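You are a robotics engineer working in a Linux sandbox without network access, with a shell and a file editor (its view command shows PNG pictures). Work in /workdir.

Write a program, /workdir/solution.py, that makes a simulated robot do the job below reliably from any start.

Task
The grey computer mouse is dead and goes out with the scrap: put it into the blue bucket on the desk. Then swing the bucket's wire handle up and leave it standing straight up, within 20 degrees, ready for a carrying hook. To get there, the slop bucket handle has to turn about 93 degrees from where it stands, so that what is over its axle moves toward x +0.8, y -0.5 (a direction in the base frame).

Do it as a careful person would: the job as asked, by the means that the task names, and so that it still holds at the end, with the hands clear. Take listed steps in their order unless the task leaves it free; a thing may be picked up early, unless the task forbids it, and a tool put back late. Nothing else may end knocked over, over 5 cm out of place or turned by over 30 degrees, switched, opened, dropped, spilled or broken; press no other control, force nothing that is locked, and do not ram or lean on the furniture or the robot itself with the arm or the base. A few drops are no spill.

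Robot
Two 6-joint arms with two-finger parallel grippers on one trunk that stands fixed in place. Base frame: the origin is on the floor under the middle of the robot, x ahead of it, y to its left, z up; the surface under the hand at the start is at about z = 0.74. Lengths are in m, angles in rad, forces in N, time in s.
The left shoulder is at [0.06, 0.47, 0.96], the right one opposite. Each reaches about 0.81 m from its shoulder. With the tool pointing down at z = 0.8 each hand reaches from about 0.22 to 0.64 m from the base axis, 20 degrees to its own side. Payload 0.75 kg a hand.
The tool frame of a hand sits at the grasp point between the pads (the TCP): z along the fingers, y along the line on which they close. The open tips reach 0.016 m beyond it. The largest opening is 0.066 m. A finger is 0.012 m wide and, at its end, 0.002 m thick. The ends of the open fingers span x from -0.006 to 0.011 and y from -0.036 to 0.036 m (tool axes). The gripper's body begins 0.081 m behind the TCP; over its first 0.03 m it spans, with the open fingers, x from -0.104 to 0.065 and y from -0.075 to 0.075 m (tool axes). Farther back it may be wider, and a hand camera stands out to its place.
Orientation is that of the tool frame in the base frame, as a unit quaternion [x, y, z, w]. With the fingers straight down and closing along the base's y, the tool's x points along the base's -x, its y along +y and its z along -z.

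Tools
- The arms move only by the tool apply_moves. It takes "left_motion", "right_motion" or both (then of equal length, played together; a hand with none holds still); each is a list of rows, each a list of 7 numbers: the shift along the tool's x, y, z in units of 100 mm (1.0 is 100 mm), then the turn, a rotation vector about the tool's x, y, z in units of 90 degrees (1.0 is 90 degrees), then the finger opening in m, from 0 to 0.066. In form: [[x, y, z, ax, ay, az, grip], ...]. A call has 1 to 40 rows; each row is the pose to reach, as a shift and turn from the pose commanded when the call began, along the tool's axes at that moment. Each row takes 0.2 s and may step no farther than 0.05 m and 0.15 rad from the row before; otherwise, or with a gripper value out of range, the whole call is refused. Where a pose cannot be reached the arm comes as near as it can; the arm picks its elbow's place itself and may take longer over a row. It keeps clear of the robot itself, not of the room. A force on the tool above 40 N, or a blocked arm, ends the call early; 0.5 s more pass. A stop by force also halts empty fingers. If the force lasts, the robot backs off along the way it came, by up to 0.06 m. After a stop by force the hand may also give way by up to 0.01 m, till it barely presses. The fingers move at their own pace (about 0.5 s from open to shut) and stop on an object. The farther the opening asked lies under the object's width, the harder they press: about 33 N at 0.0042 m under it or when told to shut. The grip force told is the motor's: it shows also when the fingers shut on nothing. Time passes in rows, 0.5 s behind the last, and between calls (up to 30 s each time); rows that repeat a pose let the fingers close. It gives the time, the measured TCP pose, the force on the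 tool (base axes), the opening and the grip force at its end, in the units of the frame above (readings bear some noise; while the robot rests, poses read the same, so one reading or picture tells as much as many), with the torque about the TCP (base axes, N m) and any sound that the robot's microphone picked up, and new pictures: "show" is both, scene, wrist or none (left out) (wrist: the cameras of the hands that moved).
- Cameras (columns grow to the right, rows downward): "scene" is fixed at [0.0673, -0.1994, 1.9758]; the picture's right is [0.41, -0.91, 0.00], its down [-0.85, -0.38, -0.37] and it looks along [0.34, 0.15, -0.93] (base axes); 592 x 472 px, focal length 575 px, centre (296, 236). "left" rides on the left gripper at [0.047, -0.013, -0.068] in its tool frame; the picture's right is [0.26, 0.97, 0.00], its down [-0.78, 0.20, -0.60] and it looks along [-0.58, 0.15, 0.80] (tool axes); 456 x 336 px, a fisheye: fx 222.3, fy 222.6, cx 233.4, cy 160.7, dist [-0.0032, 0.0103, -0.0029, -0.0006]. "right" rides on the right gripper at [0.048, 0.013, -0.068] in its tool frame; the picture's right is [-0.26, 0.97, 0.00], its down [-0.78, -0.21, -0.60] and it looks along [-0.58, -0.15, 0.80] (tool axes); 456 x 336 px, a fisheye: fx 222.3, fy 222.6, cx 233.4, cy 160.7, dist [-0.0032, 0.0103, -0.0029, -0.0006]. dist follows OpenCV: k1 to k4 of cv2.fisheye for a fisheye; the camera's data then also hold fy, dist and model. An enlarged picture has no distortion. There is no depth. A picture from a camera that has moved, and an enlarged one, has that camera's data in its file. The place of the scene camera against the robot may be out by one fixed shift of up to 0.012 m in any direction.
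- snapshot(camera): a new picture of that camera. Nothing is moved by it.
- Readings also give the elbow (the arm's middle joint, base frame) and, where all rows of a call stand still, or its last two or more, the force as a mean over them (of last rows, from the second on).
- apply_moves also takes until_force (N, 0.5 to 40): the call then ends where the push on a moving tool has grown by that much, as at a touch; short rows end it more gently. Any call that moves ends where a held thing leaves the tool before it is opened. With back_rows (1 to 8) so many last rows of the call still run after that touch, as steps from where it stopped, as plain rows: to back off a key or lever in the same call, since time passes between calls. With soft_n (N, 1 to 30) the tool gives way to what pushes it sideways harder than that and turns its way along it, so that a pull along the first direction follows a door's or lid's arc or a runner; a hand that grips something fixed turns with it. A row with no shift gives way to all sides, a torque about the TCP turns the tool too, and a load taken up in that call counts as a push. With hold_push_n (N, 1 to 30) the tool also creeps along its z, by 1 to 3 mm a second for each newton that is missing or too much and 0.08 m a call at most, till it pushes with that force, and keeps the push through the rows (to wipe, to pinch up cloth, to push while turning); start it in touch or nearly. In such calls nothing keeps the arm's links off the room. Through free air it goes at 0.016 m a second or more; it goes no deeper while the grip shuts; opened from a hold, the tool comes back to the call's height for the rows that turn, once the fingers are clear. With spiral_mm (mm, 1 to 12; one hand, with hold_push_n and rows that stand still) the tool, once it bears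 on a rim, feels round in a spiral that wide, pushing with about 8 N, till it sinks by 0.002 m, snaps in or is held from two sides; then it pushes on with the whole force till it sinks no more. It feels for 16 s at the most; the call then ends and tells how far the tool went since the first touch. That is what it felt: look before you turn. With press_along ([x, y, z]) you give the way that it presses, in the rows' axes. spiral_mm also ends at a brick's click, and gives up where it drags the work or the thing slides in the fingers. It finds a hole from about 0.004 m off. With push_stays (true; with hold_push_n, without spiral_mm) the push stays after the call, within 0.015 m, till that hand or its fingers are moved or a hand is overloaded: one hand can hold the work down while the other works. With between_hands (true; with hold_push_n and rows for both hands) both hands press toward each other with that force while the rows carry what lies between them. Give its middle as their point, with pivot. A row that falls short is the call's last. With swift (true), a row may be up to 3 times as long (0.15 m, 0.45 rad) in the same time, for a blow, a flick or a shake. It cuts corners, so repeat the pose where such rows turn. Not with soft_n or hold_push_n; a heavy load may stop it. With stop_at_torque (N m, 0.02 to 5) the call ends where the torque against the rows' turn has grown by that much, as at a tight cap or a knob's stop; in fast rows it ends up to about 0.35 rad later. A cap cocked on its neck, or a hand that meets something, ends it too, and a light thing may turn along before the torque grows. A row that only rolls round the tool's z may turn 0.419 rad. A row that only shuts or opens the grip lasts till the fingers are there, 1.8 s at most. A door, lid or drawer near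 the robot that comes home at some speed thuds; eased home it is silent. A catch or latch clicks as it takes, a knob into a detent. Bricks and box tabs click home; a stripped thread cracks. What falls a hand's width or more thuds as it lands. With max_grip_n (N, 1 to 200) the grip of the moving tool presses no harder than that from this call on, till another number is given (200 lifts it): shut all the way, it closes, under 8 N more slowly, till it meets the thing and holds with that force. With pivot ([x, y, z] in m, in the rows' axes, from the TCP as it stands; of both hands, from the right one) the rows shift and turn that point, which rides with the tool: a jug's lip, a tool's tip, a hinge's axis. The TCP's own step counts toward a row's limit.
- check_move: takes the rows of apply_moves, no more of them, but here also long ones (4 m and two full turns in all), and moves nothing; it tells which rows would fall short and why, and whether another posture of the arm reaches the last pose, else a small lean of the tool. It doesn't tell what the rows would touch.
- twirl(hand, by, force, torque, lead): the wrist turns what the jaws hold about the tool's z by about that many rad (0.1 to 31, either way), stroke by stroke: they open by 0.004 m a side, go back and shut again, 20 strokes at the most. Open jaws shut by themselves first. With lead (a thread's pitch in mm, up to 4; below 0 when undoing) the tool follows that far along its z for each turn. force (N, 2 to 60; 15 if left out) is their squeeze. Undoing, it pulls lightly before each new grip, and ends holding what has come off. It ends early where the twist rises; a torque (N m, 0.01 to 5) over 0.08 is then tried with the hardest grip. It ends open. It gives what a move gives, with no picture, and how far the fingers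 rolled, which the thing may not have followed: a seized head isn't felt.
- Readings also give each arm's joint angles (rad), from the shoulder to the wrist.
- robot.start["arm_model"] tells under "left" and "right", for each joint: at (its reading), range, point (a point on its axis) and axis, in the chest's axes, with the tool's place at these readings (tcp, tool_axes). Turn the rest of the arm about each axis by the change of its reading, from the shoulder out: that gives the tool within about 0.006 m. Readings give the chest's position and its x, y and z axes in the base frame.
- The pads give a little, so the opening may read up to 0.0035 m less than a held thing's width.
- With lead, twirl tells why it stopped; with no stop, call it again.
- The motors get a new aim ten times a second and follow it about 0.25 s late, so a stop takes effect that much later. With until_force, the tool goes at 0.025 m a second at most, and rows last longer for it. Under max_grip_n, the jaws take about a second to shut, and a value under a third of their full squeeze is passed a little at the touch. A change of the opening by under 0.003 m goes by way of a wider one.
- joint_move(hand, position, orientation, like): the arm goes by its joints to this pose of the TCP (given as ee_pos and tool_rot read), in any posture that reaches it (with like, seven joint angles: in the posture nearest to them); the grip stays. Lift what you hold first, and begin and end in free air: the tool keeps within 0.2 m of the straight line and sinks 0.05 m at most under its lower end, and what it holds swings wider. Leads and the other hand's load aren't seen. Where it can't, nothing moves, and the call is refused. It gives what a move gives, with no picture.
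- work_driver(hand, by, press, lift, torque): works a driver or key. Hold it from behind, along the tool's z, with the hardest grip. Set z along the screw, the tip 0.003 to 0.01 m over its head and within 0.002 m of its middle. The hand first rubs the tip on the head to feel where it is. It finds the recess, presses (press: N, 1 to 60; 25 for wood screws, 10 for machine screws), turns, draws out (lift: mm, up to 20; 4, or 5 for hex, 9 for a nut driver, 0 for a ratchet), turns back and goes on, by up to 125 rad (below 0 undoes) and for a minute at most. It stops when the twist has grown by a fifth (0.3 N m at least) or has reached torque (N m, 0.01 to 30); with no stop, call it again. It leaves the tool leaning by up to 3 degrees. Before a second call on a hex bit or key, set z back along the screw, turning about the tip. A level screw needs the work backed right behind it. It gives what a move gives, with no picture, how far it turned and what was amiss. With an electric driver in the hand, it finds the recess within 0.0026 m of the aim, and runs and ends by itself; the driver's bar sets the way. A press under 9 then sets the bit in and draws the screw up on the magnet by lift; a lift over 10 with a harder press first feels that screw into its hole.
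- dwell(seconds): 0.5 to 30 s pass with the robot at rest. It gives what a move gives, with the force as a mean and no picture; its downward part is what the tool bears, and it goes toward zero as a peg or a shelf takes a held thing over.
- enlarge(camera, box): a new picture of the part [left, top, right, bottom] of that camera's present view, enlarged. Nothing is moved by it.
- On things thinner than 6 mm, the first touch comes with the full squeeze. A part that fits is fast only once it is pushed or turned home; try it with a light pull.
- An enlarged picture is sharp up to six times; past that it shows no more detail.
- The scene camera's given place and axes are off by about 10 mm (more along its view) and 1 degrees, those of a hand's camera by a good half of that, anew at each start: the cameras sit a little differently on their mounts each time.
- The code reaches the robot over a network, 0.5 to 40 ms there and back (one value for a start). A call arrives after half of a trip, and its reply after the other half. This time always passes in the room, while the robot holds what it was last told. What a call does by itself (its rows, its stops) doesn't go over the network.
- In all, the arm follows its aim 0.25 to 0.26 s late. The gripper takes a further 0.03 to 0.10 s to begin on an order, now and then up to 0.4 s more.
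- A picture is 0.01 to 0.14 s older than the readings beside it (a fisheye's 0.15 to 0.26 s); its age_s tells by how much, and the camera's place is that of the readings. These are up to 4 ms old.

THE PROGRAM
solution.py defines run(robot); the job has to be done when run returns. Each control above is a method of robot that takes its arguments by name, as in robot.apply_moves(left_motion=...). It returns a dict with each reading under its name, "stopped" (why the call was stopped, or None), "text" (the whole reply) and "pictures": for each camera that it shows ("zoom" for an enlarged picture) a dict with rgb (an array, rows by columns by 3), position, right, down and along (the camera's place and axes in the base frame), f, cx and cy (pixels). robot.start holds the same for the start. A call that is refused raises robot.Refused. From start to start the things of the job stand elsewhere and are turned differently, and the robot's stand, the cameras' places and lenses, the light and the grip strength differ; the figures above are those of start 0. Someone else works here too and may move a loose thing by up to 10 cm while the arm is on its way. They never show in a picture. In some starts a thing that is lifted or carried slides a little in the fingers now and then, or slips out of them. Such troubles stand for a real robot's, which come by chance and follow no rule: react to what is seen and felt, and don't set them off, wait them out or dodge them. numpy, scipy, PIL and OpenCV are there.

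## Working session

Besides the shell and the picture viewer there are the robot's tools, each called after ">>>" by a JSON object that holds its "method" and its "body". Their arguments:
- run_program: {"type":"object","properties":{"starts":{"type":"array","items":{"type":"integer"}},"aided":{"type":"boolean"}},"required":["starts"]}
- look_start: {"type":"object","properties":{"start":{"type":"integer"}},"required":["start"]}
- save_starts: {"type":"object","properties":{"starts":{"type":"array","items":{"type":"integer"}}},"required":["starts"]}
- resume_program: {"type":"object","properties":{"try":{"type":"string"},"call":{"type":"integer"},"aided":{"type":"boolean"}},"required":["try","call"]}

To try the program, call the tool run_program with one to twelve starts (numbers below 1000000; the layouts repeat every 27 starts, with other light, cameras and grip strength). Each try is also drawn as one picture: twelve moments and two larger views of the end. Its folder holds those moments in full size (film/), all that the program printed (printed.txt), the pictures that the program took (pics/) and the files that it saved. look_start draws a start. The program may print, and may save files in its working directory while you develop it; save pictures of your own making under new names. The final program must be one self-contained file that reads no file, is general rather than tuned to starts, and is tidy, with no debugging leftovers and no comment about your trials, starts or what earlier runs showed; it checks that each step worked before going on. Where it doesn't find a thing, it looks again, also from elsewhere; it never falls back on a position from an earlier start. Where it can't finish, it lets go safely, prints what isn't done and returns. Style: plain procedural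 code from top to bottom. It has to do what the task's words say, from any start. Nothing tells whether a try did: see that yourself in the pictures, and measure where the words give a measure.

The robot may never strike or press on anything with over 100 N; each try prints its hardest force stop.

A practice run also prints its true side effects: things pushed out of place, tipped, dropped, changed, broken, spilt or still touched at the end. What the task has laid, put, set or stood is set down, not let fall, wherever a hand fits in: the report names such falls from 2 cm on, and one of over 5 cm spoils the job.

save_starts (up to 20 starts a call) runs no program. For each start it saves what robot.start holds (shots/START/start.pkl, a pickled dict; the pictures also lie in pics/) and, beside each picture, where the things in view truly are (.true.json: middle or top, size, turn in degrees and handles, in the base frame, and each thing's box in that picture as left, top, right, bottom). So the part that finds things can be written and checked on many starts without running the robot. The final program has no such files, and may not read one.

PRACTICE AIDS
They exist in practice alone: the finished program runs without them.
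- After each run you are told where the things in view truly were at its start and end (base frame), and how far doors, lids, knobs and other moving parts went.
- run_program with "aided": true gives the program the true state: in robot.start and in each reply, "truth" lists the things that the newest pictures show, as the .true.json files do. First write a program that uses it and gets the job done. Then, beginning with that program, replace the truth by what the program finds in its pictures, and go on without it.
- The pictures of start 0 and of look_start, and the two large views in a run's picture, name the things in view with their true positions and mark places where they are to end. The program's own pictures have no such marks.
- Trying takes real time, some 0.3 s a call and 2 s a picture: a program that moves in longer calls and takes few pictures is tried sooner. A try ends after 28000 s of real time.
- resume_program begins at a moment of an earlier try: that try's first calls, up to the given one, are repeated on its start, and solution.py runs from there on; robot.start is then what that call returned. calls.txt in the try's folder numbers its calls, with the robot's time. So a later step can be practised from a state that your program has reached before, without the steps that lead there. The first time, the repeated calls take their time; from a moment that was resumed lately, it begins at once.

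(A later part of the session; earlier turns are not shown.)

View /workdir/dev/m1.png

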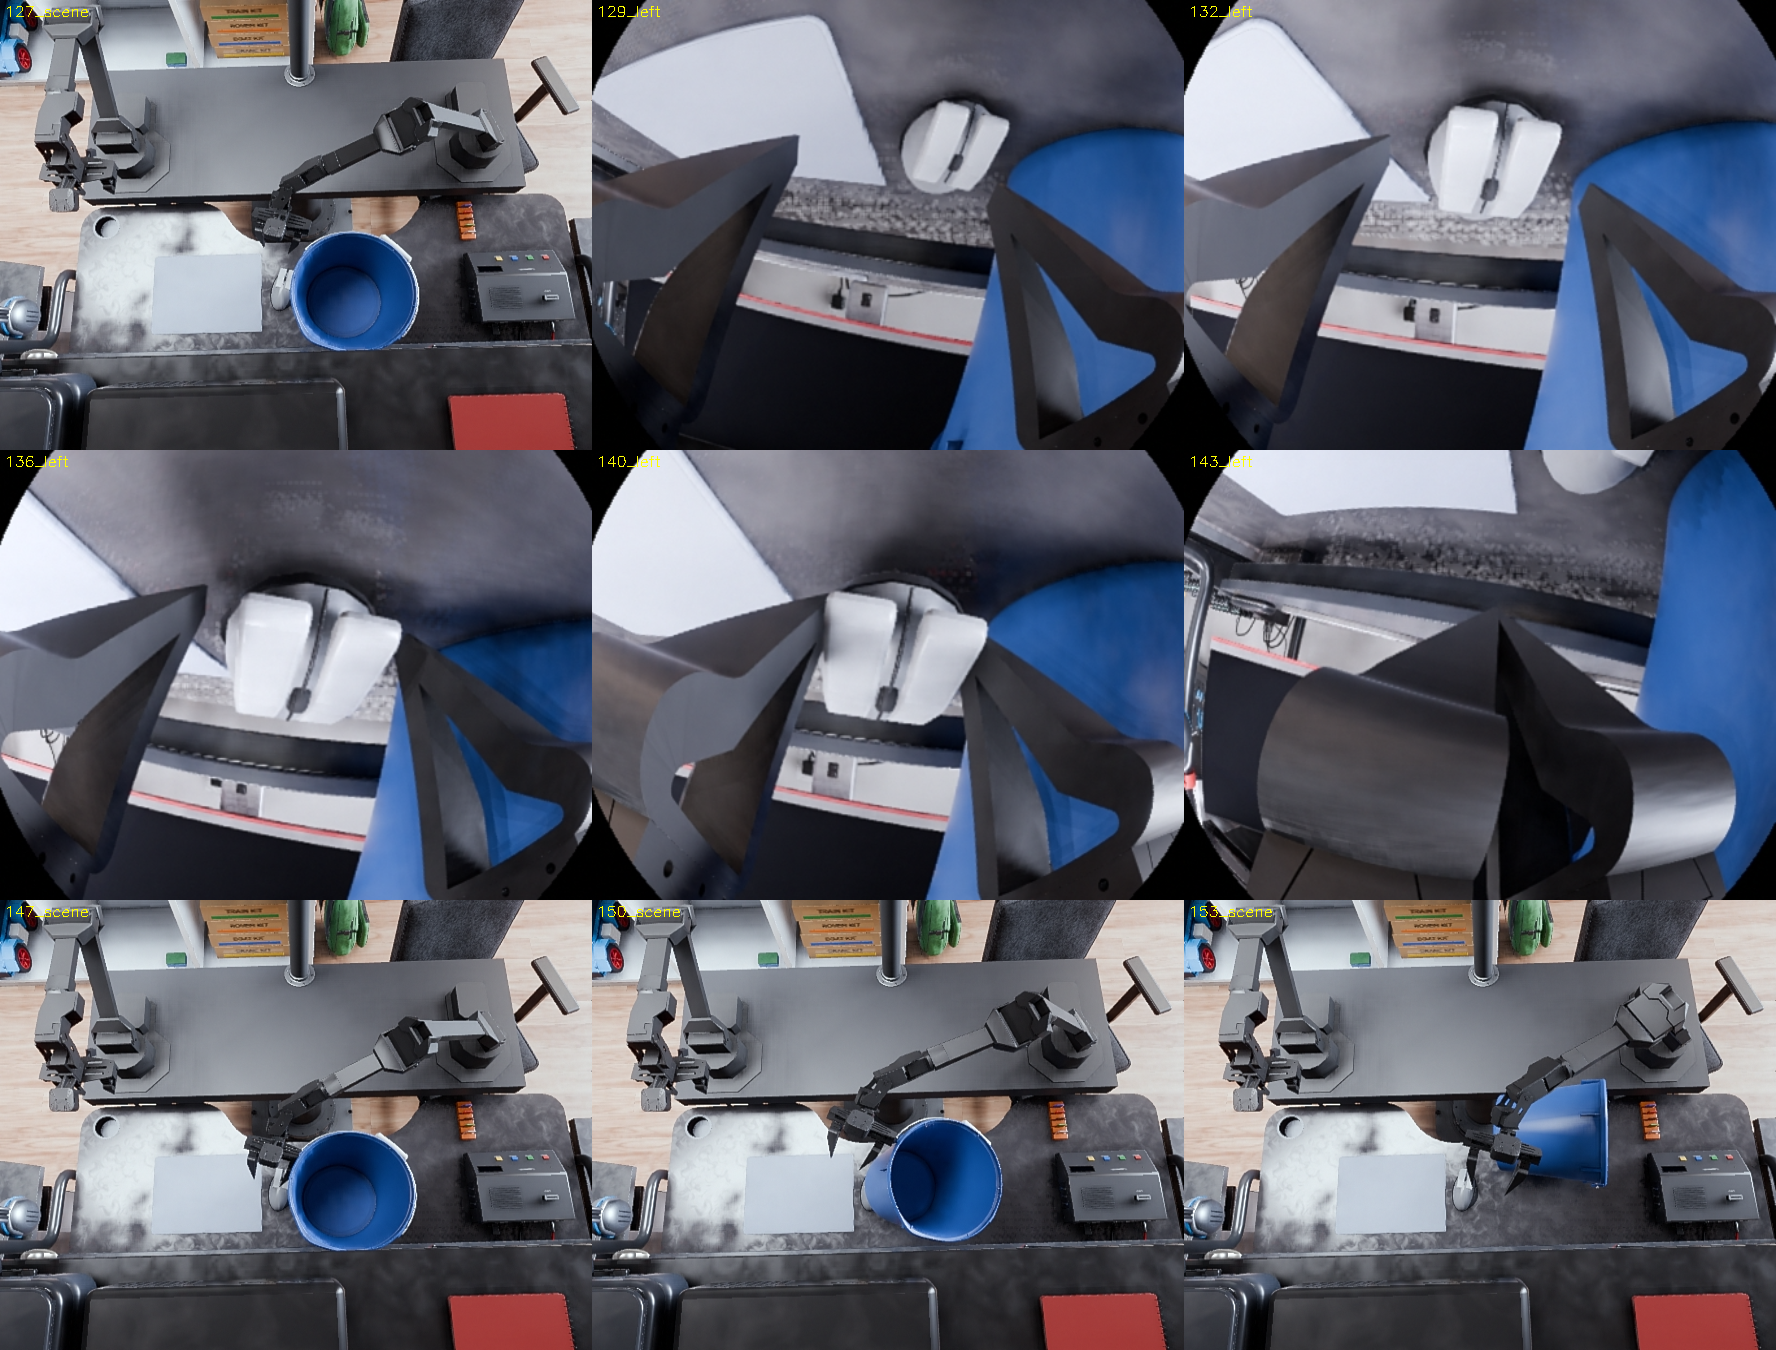

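```bash
cd /workdir && wc -l dev/parts/*.py && cat dev/parts/10_head.py dev/parts/26_clear.py
```

```text
  125 dev/parts/10_head.py
   61 dev/parts/20_room.py
  131 dev/parts/22_looks.py
  267 dev/parts/24_belief.py
  137 dev/parts/26_clear.py
  265 dev/parts/28_plan.py
  130 dev/parts/30_motion.py
  136 dev/parts/40_sight.py
  113 dev/parts/45_find.py
  303 dev/parts/50_job.py
 1668 total
"""Put the grey mouse into the blue bucket, then stand the bucket's handle upright.

Desk, bucket, handle and mouse are found by fitting their outlines to the pictures. Each fit also corrects what is
believed about the cameras and the arms' joints, so the hands can be guided to within a few millimetres. The mouse
is wider than the fingers open, so it is pinched by its buttons; if need be, one arm first lays it down within the
other's reach. The handle is scooped up with a fingertip and pushed along its arc between the open fingers.
"""

from itertools import product

import cv2
import numpy as np
from scipy.spatial import ConvexHull
from scipy.spatial.transform import Rotation

UP = np.array([0.0, 0.0, 1.0])
OPEN = 0.066
HANDS = ("left", "right")


class Unfinished(Exception):
    """A step could not be done."""


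# ---------------------------------------------------------------- geometry

def unit(v):
    v = np.asarray(v, float)
    return v / (np.linalg.norm(v, axis=-1, keepdims=True) + 1e-12)


def bearing(direction):
    return np.arctan2(direction[..., 1], direction[..., 0])


def heading(angle):
    """The level direction(s) of these bearings."""
    return np.stack([np.cos(angle), np.sin(angle), np.zeros_like(angle, float)], -1)


def turn(axis, angle):
    """Rotation matrices about x, y or z (axis 0, 1 or 2)."""
    i, j = (axis + 1) % 3, (axis + 2) % 3
    m = np.zeros(np.shape(angle) + (3, 3))
    m[..., axis, axis] = 1
    m[..., i, i] = m[..., j, j] = np.cos(angle)
    m[..., j, i] = np.sin(angle)
    m[..., i, j] = -m[..., j, i]
    return m


def spin(vector):
    return Rotation.from_rotvec(vector).as_matrix()


def rotvec(matrix):
    return Rotation.from_matrix(matrix).as_rotvec()


def tool_axes(along, closing):
    """The tool's axes for fingers that point `along` and close as nearly along `closing` as they can."""
    z = unit(along)
    y = unit(closing - z * np.sum(z * closing, -1, keepdims=True))
    return np.stack([np.cross(y, z), y, np.broadcast_to(z, y.shape)], -1)


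# ---------------------------------------------------------------- kinematics

SHOULDER = {"left": np.array([0.06, 0.47, 0.96]), "right": np.array([0.06, -0.47, 0.96])}
JOINT_SIGN = {"left": np.array([-1, 1, 1, -1, 1, -1]), "right": np.ones(6)}
JOINT_LOW = np.array([-3.054, -1.815, 0.3, -3.054, 0.1, -3.054])    # elbow and wrist are kept from stretching straight
JOINT_HIGH = np.array([3.054, 1.221, 3.106, 3.054, 2.199, 3.054])
FRICTION = np.array([0.003, 0.003, 0.006, 0.004, 0.004, 0.005])    # how far each moving joint trails its command
UPPER_ARM = np.array([0.05955, 0.0, 0.3])
FOREARM = 0.3
HAND = 0.19974
TOOL_IN_WRIST = turn(1, np.pi / 2)


def links(hand, q):
    """Origin and axes of upper arm, forearm, lower forearm, wrist and tool at the postures q."""
    upper = turn(2, q[..., 0]) @ turn(1, q[..., 1])
    fore = upper @ turn(1, q[..., 2] - np.pi / 2)
    lower = fore @ turn(0, q[..., 3])
    wrist = lower @ turn(1, q[..., 4])
    tool = wrist @ turn(0, q[..., 5]) @ TOOL_IN_WRIST
    elbow = SHOULDER[hand] + upper @ UPPER_ARM
    centre = elbow + fore[..., 0] * FOREARM
    return [(np.broadcast_to(SHOULDER[hand], elbow.shape), upper), (elbow, fore), (centre, lower),
            (centre, wrist), (centre + tool[..., 2] * HAND, tool)]


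def tool_pose(hand, q):
    return links(hand, q)[-1]


def posture(hand, position, axes):
    """Joint angles (elbow up, wrist bent) for tool poses; NaN where a pose is out of reach."""
    w = position - axes[..., 2] * HAND - SHOULDER[hand]
    a, d = np.linalg.norm(UPPER_ARM), np.linalg.norm(w, axis=-1)
    rise = np.arctan2(w[..., 2], np.hypot(w[..., 0], w[..., 1]))
    at_shoulder = np.arccos(np.clip((a * a + d * d - FOREARM ** 2) / (2 * a * d), -1, 1))
    dip = np.arccos(np.clip((FOREARM ** 2 + d * d - a * a) / (2 * FOREARM * d), -1, 1)) - rise
    waist = bearing(w)
    shoulder = np.arctan2(UPPER_ARM[2], UPPER_ARM[0]) - rise - at_shoulder
    m = np.swapaxes(turn(2, waist) @ turn(1, dip), -1, -2) @ axes @ TOOL_IN_WRIST.T
    q = np.stack([waist, shoulder, dip - shoulder + np.pi / 2, np.arctan2(m[..., 1, 0], -m[..., 2, 0]),
                  np.arccos(np.clip(m[..., 0, 0], -1, 1)), np.arctan2(m[..., 0, 1], m[..., 0, 2])], -1)
    return np.where((d < a + FOREARM)[..., None], q, np.nan)


def joint_room(q):
    """How far (rad) the postures are from the nearest joint limit."""
    return np.nan_to_num(np.minimum(q - JOINT_LOW, JOINT_HIGH - q).min(-1), nan=-1.0)


def straight(hand, q, position, axes):
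    """Postures that take the tool from posture q along a straight line to a pose."""
    p0, r0 = tool_pose(hand, q)
    twist = rotvec(axes @ r0.T)
    n = int(max(np.linalg.norm(position - p0) / 0.01, np.linalg.norm(twist) / 0.05)) + 1
    t = np.arange(1, n + 1)[:, None] / n
    return posture(hand, p0 + t * (position - p0), spin(t * twist) @ r0)


# ---------------------------------------------------------------- keeping clear

def within(world, thing, points):
    """The points' x, y and z in a thing's own frame."""
    origin, axes = frame(world, thing)
    return np.moveaxis((points - origin) @ axes, -1, 0)


def furniture_distance(world, points):
    x, y, z = within(world, "desk", points)
    off = y - MONITOR_CENTRE[1]
    screen = np.maximum(MONITOR_RADIUS - np.hypot(x - MONITOR_CENTRE[0], np.clip(off, -MONITOR_HALF, MONITOR_HALF)), 0.6 - x)
    square = np.maximum(screen, 0) ** 2 + np.maximum(np.abs(off) - MONITOR_HALF, 0) ** 2
    for box in FURNITURE:
        square = np.minimum(square, sum((v - np.clip(v, low, high)) ** 2 for v, (low, high) in zip((x, y, z), box)))
    return np.minimum(np.sqrt(square), np.hypot(np.maximum(points[..., 0] - BEAM_FRONT, 0), np.maximum(z - BEAM_TOP, 0)))


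def desk_distance(world, points):
    return points[..., 2] - DESK_TOP


def desk_under(world, points):
    """How far these points are from leaving the open part of the desk."""
    x, y, _ = within(world, "desk", points)
    return np.min([x - np.interp(np.abs(y), CUT_OUT[:, 1], CUT_OUT[:, 0]), 0.66 - x, 0.62 - np.abs(y)], 0)


def bucket_distance(world, points):
    x, y, z = within(world, "bucket", points)
    r, wall = np.hypot(x, y), np.interp(z, [DESK_TOP, BUCKET_TOP], [FOOT_RADIUS, MOUTH_RADIUS]) - 0.002
    lip = np.hypot(r - (RIM_RADIUS - 0.005), z - (BUCKET_TOP - 0.005)) - 0.005
    return np.minimum(np.hypot(r - wall, np.maximum(z - BUCKET_TOP, 0)) - 0.003, lip)


def handle_distance(world, points):
    out, along, across = within(world, "handle", points)
    wire = np.hypot(np.hypot(np.maximum(out, 0), along) - WIRE_RADIUS, np.hypot(across, np.minimum(out, 0))) - WIRE_THICK
    grip = np.hypot(np.hypot(out - WIRE_RADIUS, across), np.maximum(np.abs(along) - GRIP_HALF + GRIP_THICK, 0))
    return np.minimum(wire, grip - GRIP_THICK)


def ball_distance(points, centres, radii):
    square = np.sum(points ** 2, -1)[..., None] - 2 * points @ centres.T + np.sum(centres ** 2, -1)
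    return (np.sqrt(np.abs(square)) - radii).min(-1)


def mouse_distance(world, points):
    origin, axes = frame(world, "mouse")
    return ball_distance(points, origin + MOUSE_BALLS[:, :3] @ axes.T, MOUSE_BALLS[:, 3])


OBSTACLES = {"furniture": furniture_distance, "desk": desk_distance, "bucket": bucket_distance,
             "handle": handle_distance, "mouse": mouse_distance}


def clearance(world, hand, q, load=None, touch=(), skip=()):
    """The least gap (m) round the arm at the postures q, or -1 where it cannot stand so.

    The fingers and their load may touch what `touch` names; what `skip` names is left out."""
    fit = joint_room(q - joint_error(world, hand)) > 0.06
    gap = np.full(fit.shape, -1.0)
    points, radii = arm_balls(hand, q[fit], OPEN, load)
    other = other_hand(hand)
    centres, sizes = arm_balls(other, PARKED[other] if "other arm" in skip else joints(world, other))
    d = ball_distance(points, centres[::3], sizes[::3] + 0.035)
    for name, distance in OBSTACLES.items():
        if name not in skip and not (name == "mouse" and load):
            some = slice(LINK_ENDS[4] if name in touch else None)
            d[:, some] = np.minimum(d[:, some], distance(world, points[:, some]))
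    inner, outer = slice(0, LINK_ENDS[1], 2), slice(LINK_ENDS[3], None)
    own = (np.linalg.norm(points[:, outer, None] - points[:, None, inner], axis=-1) - radii[inner]).min(-1)
    foot = np.linalg.norm(points[:, outer] - SHOULDER[hand] + 0.06 * UP, axis=-1) - 0.11
    d[:, outer] = np.minimum(d[:, outer], np.minimum(own, foot))
    gap[fit] = (d - radii).min(-1)
    return gap


def between(a, b):
    n = int(np.abs((b - a) * [1, 1, 1, 0.4, 0.5, 0.3]).max() / 0.035) + 2
    return a + np.linspace(0, 1, n)[:, None] * (b - a)


def route(world, hand, goal, margin):
    """Postures from where the arm stands to the goal that keep it clear of everything and its load over the desk, or None."""
    start, load = joints(world, hand), load_of(world, hand)
    rng = np.random.default_rng(0)
    weight = np.array([1, 1, 0.8, 0.3, 0.4, 0.2])

    def gaps(q):
        if load is None:
            return clearance(world, hand, q)[None]
        carried = np.array([tool_pose(hand, q)[0], chain(tool_pose(hand, q), load)[0]])
        return np.array([clearance(world, hand, q, load), *(desk_under(world, carried) - 0.15 * desk_distance(world, carried))])

    ends = np.array([start, goal])
    at_ends = gaps(ends)[:, None]

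    def free(q):
        eased = at_ends - 0.004 + 0.3 * np.sum(((q[:, None] - ends) * weight) ** 2, -1)
        return np.all(gaps(q) >= np.minimum(margin, eased.min(-1)), 0)

    if free(between(start, goal)).all():
        return between(start, goal)[1:]
    trees = [([start], [-1]), ([goal], [-1])]
    low, high = np.maximum(ends.min(0) - 0.8, JOINT_LOW), np.minimum(ends.max(0) + 0.8, JOINT_HIGH)
    for k in range(600):
        target, met = rng.uniform(low, high), False
        for reach, (nodes, parents) in zip((12, None), trees[::1 if k % 2 else -1]):
            nearest = np.argmin(np.linalg.norm((np.array(nodes) - target) * weight, axis=1))
            steps = between(nodes[nearest], target)[1:reach]
            count = np.argmin(np.r_[free(steps), False])
            if count == 0:
                break
            target, met = steps[count - 1], reach is None and count == len(steps)
            nodes.append(target)
            parents.append(nearest)
        if met:
            break
    else:
        return None
    halves = []
    for nodes, parents in trees:
        trail = [len(nodes) - 1]
        while parents[trail[-1]] >= 0:
            trail.append(parents[trail[-1]])
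        halves.append([nodes[i] for i in trail])
    corners = halves[0][::-1] + halves[1][1:]
    path = np.vstack([between(a, b) for a, b in zip(corners, corners[1:])])
    for _ in range(80):
        i, j = np.sort(rng.choice(len(path), 2, replace=False))
        cut = between(path[i], path[j])
        if free(cut).all():
            path = np.vstack([path[:i], cut, path[j + 1:]])
    return path[1:]
```

```bash
cd /workdir && cat dev/parts/28_plan.py dev/parts/30_motion.py
```

```text
# ---------------------------------------------------------------- planning

PARKED = {"left": np.array([0.5, -0.7, 1.9, 0.0, 1.7, 0.0]), "right": np.array([0.0, -0.75, 2.25, 0.0, 1.45, 0.0])}
STAND_OFF = 0.08                  # from where a hand takes its first close look
ROOMY = 0.004                     # the least worth at which a plan is not cramped
PRESS = 0.005                     # how far below a surface a load is aimed, so that it surely rests on it
MOUSE_SEAT = DESK_TOP + 0.0015    # between the bare desk and the top of the mouse pad


def optimum(worth, centre, spread, first=1500, rounds=5, count=200):
    """The best worth and values that a narrowing random search finds within centre +- spread."""
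    rng = np.random.default_rng(1)
    best, width = np.zeros((1, len(centre))), 1.0
    for n in [first] + [count] * rounds:
        trials = best[rng.integers(len(best), size=n)] + width * rng.uniform(-1, 1, (n, len(centre)))
        trials = np.vstack([best, np.clip(trials, -1, 1)])
        worths = np.nan_to_num(worth(centre + trials * spread), nan=-9.0)
        best, width = trials[np.argsort(-worths)[:8]], min(0.55 * width, 0.4)
    return worths.max(), centre + best[0] * spread


def ease(q):
    """A cost (m of clearance) for postures near a joint's limit, or so stretched that friction reads as a great force."""
    return 0.06 * np.minimum(joint_room(q) - 0.3, 0) - 0.4 * np.minimum(q[..., 2] - 0.9, 0) ** 2


def hold(tilt, side):
    """The tool's pose in the mouse's frame for a pinch of its buttons; a tilt above 0 leans the hand beyond the nose."""
    axes = turn(1, tilt) @ tool_axes(-UP, np.multiply.outer(np.where(side > 0, 1, -1), [0.0, 1.0, 0.0]))
    rearward = np.multiply.outer(np.minimum(tilt, 0), [0.018, 0.0, -0.005])
    return PINCH + rearward - PAD * axes[..., 2], axes


def backed(pose, by):
    return pose[0] - by * pose[1][..., 2], pose[1]


def pinch_worth(world, hand, mouse, tilt, side):
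    """How freely a hand comes to this hold on a mouse that lies so."""
    origin, axes = hold(tilt, side)
    body = origin[:, None] + LINK_BALLS[4][:, :3] @ np.swapaxes(axes, 1, 2)
    over = (ball_distance(body, MOUSE_BALLS[:, :3], MOUSE_BALLS[:, 3]) - LINK_BALLS[4][:, 3]).min(1)
    q = np.array([posture(hand, *backed(chain(mouse, (origin, axes)), by)) for by in (0.0, STAND_OFF)])
    gap = np.minimum(clearance(world, hand, q, touch=["desk"], skip=["mouse", "other arm"]), over)
    return (np.minimum(gap, 0.035) + ease(q)).min(0) - 0.004 * np.abs(q[1] - q[0]).max(-1) - 0.008 * (side > 0)


def bucket_postures(world, hand, load, v, height):
    """Postures that hold the mouse at a height over the bucket's floor; v is its shift, yaw, roll and pitch."""
    centre = frame(world, "bucket")[0]
    axes = turn(2, bearing(SHOULDER[hand] - centre) + v[..., 2]) @ turn(0, v[..., 3]) @ turn(1, v[..., 4])
    lowest = (axes[..., 2, :] @ MOUSE_SKIN.T).min(-1)
    origin = centre + np.stack([v[..., 0], v[..., 1], BUCKET_FLOOR + height - lowest], -1)
    return posture(hand, *chain((origin, axes), inverse(load)))


def floor_pose(world, hand, load, height, inertia, **effort):
    """How well, and how, a held mouse can be brought so low in the bucket: clear of the wall and as flat as may be."""
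    def worth(v):
        q = bucket_postures(world, hand, load, v, height)
        gap = clearance(world, hand, q, load, touch=["desk"], skip=["other arm"])
        rolled = q[:, 5] - joints(world, hand)[5]
        return np.minimum(gap, 0.02) + 0.3 * ease(q) - 0.008 * v[:, 4] ** 2 - 0.03 * v[:, 3] ** 2 - inertia * rolled ** 2

    return optimum(worth, np.array([0, 0, 0, 0, -0.3]), np.array([0.05, 0.05, np.pi, 0.25, 1.0]), **effort)


def ascent(world, hand, v, bottom, inland):
    """The least gap on the way, and the postures that take the held mouse from its pose v at a height to above the rim.

    `inland` tells how much it matters to keep it level and far from the desk's edge."""
    load = load_of(world, hand)
    path = [bucket_postures(world, hand, load, v, bottom)]
    for height in np.linspace(bottom, BUCKET_TOP - BUCKET_FLOOR + 0.04, 16)[1:]:
        def worth(trials):
            q = bucket_postures(world, hand, load, trials, height)
            gap = clearance(world, hand, np.array([q, (q + path[-1]) / 2]), load, touch=["desk"]).min(0)
            safe = np.minimum(desk_under(world, tool_pose(hand, q)[0]), 0.13) - 0.2 * np.sum(trials[:, 3:] ** 2, -1) + 2 * ease(q)
            return np.minimum(gap, 0.035 - 0.03 * inland) + inland * safe + 0.3 * ease(q) - 0.03 * np.sum((q - path[-1]) ** 2, -1)

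        v = optimum(worth, v, np.array([0.015, 0.015, 0.1, 0.08, 0.15]), first=100, rounds=2, count=60)[1]
        path.append(bucket_postures(world, hand, load, v, height))
    return clearance(world, hand, np.array(path), load, touch=["desk"]).min(), np.array(path)


def plan_hoist(world, hand):
    """The ascent of the held mouse from where it is."""
    (origin, axes), centre = frame(world, "mouse"), frame(world, "bucket")[0]
    angles = Rotation.from_matrix(axes).as_euler("ZXY") - [bearing(SHOULDER[hand] - centre), 0, 0]
    return ascent(world, hand, np.r_[(origin - centre)[:2], angles], origin[2] + (MOUSE_SKIN @ axes[2]).min() - BUCKET_FLOOR, 0.35)


def plan_entry(world, hand, bottom):
    """The least gap on the way, and the postures that take the mouse, held as it is, from above the rim down to a height."""
    v = floor_pose(world, hand, load_of(world, hand), bottom, 0.001, first=6000, rounds=7)[1]
    gap, path = ascent(world, hand, v, bottom, 0.0)
    return gap, path[::-1]


def place_worth(world, pose):
    """How safely the mouse lies at these poses: off the desk's edge, the bucket and the furniture."""
    balls = pose[0][:, None] + MOUSE_BALLS[:, :3] @ np.swapaxes(pose[1], 1, 2)
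    gaps = [0.35 * desk_under(world, balls), bucket_distance(world, balls) - 0.02, furniture_distance(world, balls) - 0.02]
    return np.minimum(np.min(gaps, (0, 2)), 0.035)


def plan_pick(world):
    """Hand, tilt and side for the next pick, and where to set the mouse down; no place if it can go into the bucket.

    Only the nearer arm reaches the bucket's floor, and best with the mouse's nose toward it."""
    mouse, tilts = frame(world, "mouse"), np.radians([-45, -25, 0, 25, 45])
    near = min(HANDS, key=lambda hand: np.linalg.norm(frame(world, "bucket")[0] - SHOULDER[hand]))
    into = {side: [floor_pose(world, near, inverse(hold(tilt, side)), -PRESS, 0.0, rounds=4, count=100)[0] for tilt in tilts]
            for side in (-1, 1)}

    def last_worth(pose, tilt, side):
        entry = np.where(side > 0, np.interp(tilt, tilts, into[1]) - 0.002, np.interp(tilt, tilts, into[-1]))
        worths = np.array([pinch_worth(world, near, pose, tilt, side) - 0.004 * tilt ** 2, 0.015 + np.maximum(entry, -0.06)])
        return 0.8 * worths.min(0) + 0.2 * worths.mean(0)

    def place(v):
        return v[..., 2:4] @ np.eye(2, 3) + MOUSE_SEAT * UP, turn(2, v[..., 4] * np.sign(SHOULDER[near][1]))

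    direct, v = optimum(lambda v: last_worth(mouse, v[:, 0], v[:, 1]), np.zeros(2), np.array([0.85, 1]), first=200, rounds=1)
    plans = [(direct + 0.01, near, *v, None)]
    for hand in HANDS if direct < ROOMY else ():
        def worth(v, blend=0.3):
            first = pinch_worth(world, hand, mouse, v[:, 0], v[:, 1]) - 0.004 * v[:, 0] ** 2
            pose = place(np.where(first[:, None] > -ROOMY, v, np.nan))
            worths = np.array([first, pinch_worth(world, hand, pose, v[:, 0], v[:, 1]), place_worth(world, pose),
                               last_worth(pose, v[:, 5], -1)])
            return (1 - blend) * worths.min(0) + blend * worths.mean(0)

        v = optimum(worth, np.array([-0.08, 0, 0.38, 0.0, 2.2, 0.45]), np.array([0.93, 1, 0.14, 0.3, 0.8, 0.4]), first=8000, rounds=7)[1]
        plans.append((np.nan_to_num(worth(v[None], 0.0)[0], nan=-9.0), hand, v[0], v[1], place(v)))
    return max(plans, key=lambda plan: plan[0])[1:]


def shove_path(mouse, v):
    """Where a shove leaves the mouse, and the tool's poses for it.

    v tells at which bearing round the mouse the fingertips push, how far, and the hand's leans (along, across) and side."""
    touch = heading(v[..., 0]) * [0.05, 0.028, 0]
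    way = -unit(heading(v[..., 0]) * [0.028, 0.05, 0])
    length, lean, across = v[..., 1:2], v[..., 2:3], np.cross(UP, way)
    axes = tool_axes(-UP - np.tan(lean) * way - np.tan(v[..., 3:4]) * across, np.where(v[..., 4:5] > 0, 1, -1) * across)
    pushing = touch - 0.015 * np.maximum(lean, 0) * way + 0.018 * UP - 0.015 * axes[..., 2]
    beside = pushing - 0.012 * way
    above = beside + 0.02 * UP - 0.06 * axes[..., 2]
    angle = length[..., 0] * np.cross(touch, way)[..., 2] / 0.035 ** 2    # pushed off its middle, the mouse turns
    half, whole = (chain(mouse, ((turn(2, t * angle / 2) @ (t * length * way)[..., None])[..., 0], turn(2, t * angle))) for t in (0.5, 1))
    steps = (mouse, above), (mouse, beside), (half, pushing), (whole, pushing), (whole, beside), (whole, above)
    return whole, [chain(pose, (point, axes)) for pose, point in steps]


def plan_shove(world):
    """By which hand and how the mouse is best pushed to where it is easier to take; None if no push helps."""
    mouse = frame(world, "mouse")

    def handy(hand, pose, tilt):
        covered = np.maximum(within(world, "desk", pose[0] + pose[1] @ PINCH)[0] - RISER_FRONT + 0.08, 0)
        return np.fmax(pinch_worth(world, hand, pose, tilt, -1), -0.02) + place_worth(world, pose) - covered

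    plans = []
    for hand in HANDS:
        def worth(v):
            moved, poses = shove_path(mouse, v)
            q = np.array([posture(hand, *pose) for pose in poses])
            q[:, (joint_room(q).min(0) < 0.1) | (np.abs(np.diff(q, axis=0)).max((0, 2)) > 1)] = np.nan
            gap = clearance(world, hand, q, touch=["desk"], skip=["mouse", "other arm"]).min(0)
            cost = 0.1 * v[:, 1] + 0.005 * (v[:, 2] + v[:, 3] ** 2) + np.maximum(0.02 - gap, 0)
            return np.where(gap > 0.005, handy(hand, moved, v[:, 5]) - cost, gap - 2)

        best, v = optimum(worth, np.array([0, 0.065, 0, 0, 0, 0]), np.array([np.pi, 0.04, 0.8, 1.0, 1, 0.85]), first=6000)
        plans.append((best, hand, v))
    best, hand, v = max(plans, key=lambda plan: plan[0])
    now = handy(hand, (mouse[0][None], mouse[1][None]), np.linspace(-0.85, 0.85, 9)).max()
    return (hand, v) if best > now - 0.012 else None


def lifting_axes(world, lift, v):
    """At a lift from the side where the handle lies: the wire's axes (outward, along, onward) and the tool's.

    The stance v tells where on the wire's arc the fingers are (0 at the grip), and the hand's tilt about
    the wire, its swing along the wire and its twist."""
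    wire = turn(2, world["state"][SLOT["bucket"]][2] + world["handle side"]) @ turn(1, -lift) @ turn(2, v[..., 0])
    return wire, wire @ turn(1, -v[..., 1]) @ turn(2, v[..., 2]) @ turn(0, v[..., 3]) @ tool_axes([-1.0, 0.0, 0.0], UP)


def girth(v):
    """The handle's half thickness where the fingers meet it."""
    return np.interp(np.abs(v[..., :1]), [0.24, 0.34], [GRIP_THICK, WIRE_THICK])


def scoop_pose(world, v, rise, deeper=0.0):
    """The tool's pose as its lower fingertip goes from under the lying handle (rise 0) up past the rim (1)."""
    wire, axes = lifting_axes(world, 0.0, v)
    nearer = np.sum(axes @ (FINGER_TIP[0] - FINGER_TIP[2]) * wire[..., 0], -1, keepdims=True) < 0
    corner = np.where(nearer, FINGER_TIP[0], FINGER_TIP[2]) - np.sign(np.cos(v[..., 3:4])) * [0, OPEN / 2, 0]
    height = 0.032 * rise - (0.007 + (girth(v) + 0.012) / np.cos(v[..., 1:2])) * (1 - rise)
    radius = RIM_RADIUS + girth(v) - np.interp(height, [0.019, 0.032], [0.004, 0.009]) - deeper
    tip = frame(world, "handle")[0] + radius * wire[..., 0] + height * UP
    return chain((tip, axes), (-corner, np.eye(3)))


def pushing_pose(world, lift, v, across=0.0):
    """The tool's pose with the handle at this lift lying on the lower finger (across 0), the upper one (1) or between.

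    The handle does not slide up a steeply tilted pad, so there it stays near the fingertip."""
    wire, axes = lifting_axes(world, lift, v)
    slack = OPEN - 2 * girth(v)[..., 0] - 0.024 * np.abs(np.sin(v[..., 3]))
    depth = np.interp(v[..., 1], [0.0, 0.4], [0.022, 0.011]) / np.cos(v[..., 2]) ** 0.7
    seat = np.stack([0.0025 + 0 * slack, np.sign(np.cos(v[..., 3])) * slack * (across - 0.5), 0.015 - depth], -1)
    return chain((frame(world, "handle")[0] + WIRE_RADIUS * wire[..., 0], axes), (-seat, np.eye(3)))


def sweep_pose(world, low, high, share):
    """The tool's pose from where the handle has cleared the rim (share 0) to upright (1), between two stances."""
    first = np.arcsin((0.32 + 0.1 * low[..., 1]) / np.maximum(np.cos(low[..., 0]), 0.55))
    low = low - np.multiply.outer(np.clip(low[..., 1], 0, first), [0, 1, 0, 0])
    return pushing_pose(world, first + share * (np.pi / 2 - first), low + share * (high - low))


def plan_lift(world):
    """How well the handle can be swung up, by which hand, and that hand's low and high stances."""
    def stances(v):
        return v[..., :4], v[..., [0, 4, 5, 6]]

    plans = []
    for hand, twist, (arc, spread) in product(HANDS, (0, np.pi), ((0.0, 0.22), (0.78, 0.33), (-0.78, 0.33))):
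        def worth(v):
            poses = [scoop_pose(world, v, rise) for rise in (0.0, 1.0)]
            poses += [sweep_pose(world, *stances(v), share) for share in np.linspace(0, 1, 6)]
            q = np.array([posture(hand, *pose) for pose in (backed(poses[0], STAND_OFF), *poses, backed(poses[-1], 0.06))])
            q[:, joint_room(q).min(0) < 0.06] = np.nan
            gap = clearance(world, hand, q, touch=["bucket"], skip=["handle", "mouse"])
            awkward = (v - [0, 0.5, 0, twist, -0.2, 0, twist]) ** 2 @ [0.02, 0.02, 0.006, 0.06, 0.004, 0.004, 0.02]
            thin = 1.5 * (GRIP_THICK - girth(v)[:, 0])
            return (np.minimum(gap, 0.03) + 0.6 * ease(q)).min(0) - awkward - thin - 0.004 * np.sum(np.diff(q, axis=0) ** 2, (0, 2))

        best, v = optimum(worth, np.array([arc, 0.35, 0, twist, -0.45, 0, twist]), np.array([spread, 0.55, 1.05, 0.3, 0.55, 1.1, 0.5]),
                          first=3000, rounds=7, count=150)
        plans.append((best, hand, *stances(v)))
    return max(plans, key=lambda plan: plan[0])


def plan_lookout(world, point):
    """How well a hand's camera can be brought to look at a point: the worth, the hand and its posture."""
    plans = []
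    for hand in HANDS:
        def stand(v):
            axes = turn(0, v[..., 0]) @ turn(1, v[..., 1]) @ tool_axes(-UP, heading(v[..., 2]))
            return point - v[..., 3:] * (axes @ [-0.35, 0, 0.94]), axes

        def worth(v):
            q, eye = posture(hand, *stand(v)), chain(stand(v), world[hand + " camera"])[0]
            ray = point + np.linspace(0.1, 1, 12)[:, None, None] * (eye - point)
            view = np.minimum(bucket_distance(world, ray), furniture_distance(world, ray)).min(0)
            return np.minimum(clearance(world, hand, q), 0.05) + ease(q) + 0.5 * np.minimum(view, 0.07) - 0.02 * v[:, 3]

        best, v = optimum(worth, np.array([0, 0, 0, 0.25]), np.array([0.7, 0.7, np.pi, 0.1]))
        plans.append((best, hand, posture(hand, *stand(v))))
    return max(plans, key=lambda plan: plan[0])


# ---------------------------------------------------------------- moving the arms

def note(world, reply):
    """Take in the readings. What was learnt of an arm's play fades as it moves on."""
    for hand in HANDS:
        read = np.delete(reply[hand + "_joint angles"], 2) * JOINT_SIGN[hand]
        keep, play = np.exp(-np.linalg.norm(read - world[hand].get("read", read))), hand + " play"
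        world["state"][SLOT[play]] *= keep
        world["cover"][SLOT[play], :] *= keep
        world["cover"][:, SLOT[play]] *= keep
        world["cover"] = loosened(world["cover"], play, np.sqrt(1 - keep ** 2) * np.array(DOUBT[play]))
        world[hand].update(read=read, width=reply[hand + "_grip_width"])


def rest(world, hand):
    """After a stop, an arm is commanded to where it stands."""
    world[hand].update(aim=tool_pose(hand, world[hand]["read"]), lead=np.zeros(6))


def lever(hand, q):
    """How far the hand's weight stands out from the shoulder; the shoulder's friction grows with it."""
    centre, axes = links(hand, q)[3]
    return np.linalg.norm((centre + 0.06 * axes[:, 0] - SHOULDER[hand])[:2])


def resample(hand, path, step):
    """The path as rows of even pace, with a gentle beginning and end."""
    t = np.linspace(0, len(path) - 1, 20 * len(path) + 200)
    fine = np.column_stack([np.interp(t, np.arange(len(path)), joint) for joint in path.T])
    p, r = tool_pose(hand, fine)
    twist = np.linalg.norm(rotvec(r[1:] @ np.swapaxes(r[:-1], 1, 2)), axis=1)
    cost = np.max([np.linalg.norm(np.diff(p, axis=0), axis=1) / step, twist / min(0.1, 6 * step),
                   np.abs(np.diff(fine, axis=0)).max(1) / 0.12], axis=0)
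    run = np.r_[0, np.cumsum(cost)]
    pace = np.r_[0.5, np.ones(max(0, int(np.ceil(run[-1] - 1.3)))), 0.55, 0.25]
    marks = np.cumsum(pace) / pace.sum() * run[-1]
    return np.column_stack([np.interp(marks, run, joint) for joint in fine.T])


def send(world, hand, positions, axes, **options):
    """Play tool poses as rows. Tells whether they ran without a stop."""
    arm = world[hand]
    for k in range(0, len(positions), 40):
        (p0, r0), p, r = arm["aim"], positions[k:k + 40], axes[k:k + 40]
        rows = np.column_stack([(p - p0) @ r0 * 10, rotvec(r0.T @ r) / (np.pi / 2), np.full(len(p), arm["grip"])])
        reply = world["robot"].apply_moves(**{hand + "_motion": rows.tolist()}, **options)
        note(world, reply)
        arm["aim"] = p[-1], r[-1]
        if reply["stopped"]:
            rest(world, hand)
            return False
    return True


def drive(world, hand, path, step=0.03):
    """Follow postures; the command leads each joint by what friction holds it back."""
    arm = world[hand]
    goals = resample(hand, np.vstack([arm["read"], path - joint_error(world, hand)]), step)
    commands, turned_at, wanted = [], arm["read"].copy(), arm["lead"].copy()
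    for goal in np.vstack([goals, goals[-1]]):
        moving = np.abs(goal - turned_at) > 0.003
        full = FRICTION * np.sign(goal - turned_at)
        if full[1] < 0:
            full[1] = -arm["lag"] * lever(hand, goal)
        wanted[moving], turned_at[moving] = full[moving], goal[moving]
        arm["lead"] = arm["lead"] + np.clip(wanted - arm["lead"], -0.018, 0.018)
        commands.append(np.clip(goal + arm["lead"], JOINT_LOW, JOINT_HIGH))
    if not send(world, hand, *tool_pose(hand, np.array(commands))):
        return False
    arm["lead"] = commands[-1] - arm["read"]
    if np.abs(arm["lead"]).max() > 0.12:
        return repose(world, hand, goals[-1])
    learn(arm, hand, goals[-1], rising=wanted[1] < 0)
    return True


def learn(arm, hand, goal, rising):
    """Put a part of the miss down to the rising shoulder's friction, and a part of the rest to where the command stands."""
    miss = np.clip(arm["read"] - goal, -0.02, 0.02)
    if rising and lever(hand, goal) > 0.25:
        arm["lag"] = np.clip(arm["lag"] + 0.6 * miss[1] / lever(hand, goal), 0.03, 0.15)
        miss[1] = 0.0
    (p0, r0), (p1, r1) = tool_pose(hand, goal), tool_pose(hand, goal + 0.35 * miss)
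    arm["aim"] = arm["aim"][0] + p1 - p0, r1 @ r0.T @ arm["aim"][1]


def repose(world, hand, q):
    """Go to a posture by the joints, when the wrist has ended up turned another way than planned."""
    robot, (p, r) = world["robot"], tool_pose(hand, q)
    try:
        reply = robot.joint_move(hand=hand, position=p.tolist(), orientation=Rotation.from_matrix(r).as_quat().tolist(),
                                 like=np.insert(q * JOINT_SIGN[hand], 2, 0.0).tolist())
    except robot.Refused:
        rest(world, hand)
        return False
    note(world, reply)
    world[hand].update(aim=(p, r), lead=np.clip(q - world[hand]["read"], -0.06, 0.06))
    if reply["stopped"]:
        rest(world, hand)
    return not reply["stopped"]


def glide(world, hand, poses, step=0.015, exact=False):
    """Move the tool in straight lines through these poses; with `exact`, correct until it is at the last."""
    for _ in range(3 if exact else 1):
        path = joints(world, hand)[None]
        for pose in poses:
            path = np.vstack([path, straight(hand, path[-1], *pose)])
            if joint_room(path[1:] - joint_error(world, hand)).min() < 0 or np.abs(np.diff(path, axis=0)).max() > 1.0:
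                return False
        if not drive(world, hand, path[1:], step):
            return False
        poses = poses[-1:]
        if np.linalg.norm(frame(world, hand)[0] - poses[0][0]) < 0.0025:
            break
    return True


def fingers(world, hand, opening):
    """Open or shut the fingers with the arm at rest."""
    world[hand]["grip"] = opening
    p, r = world[hand]["aim"]
    return send(world, hand, np.tile(p, (4, 1)), np.tile(r, (4, 1, 1)))


def back_off(world, hand, by):
    """Draw the fingers straight back, or as far as the arm can."""
    return any(glide(world, hand, [backed(frame(world, hand), share * by)]) for share in (1.0, 0.5))
```

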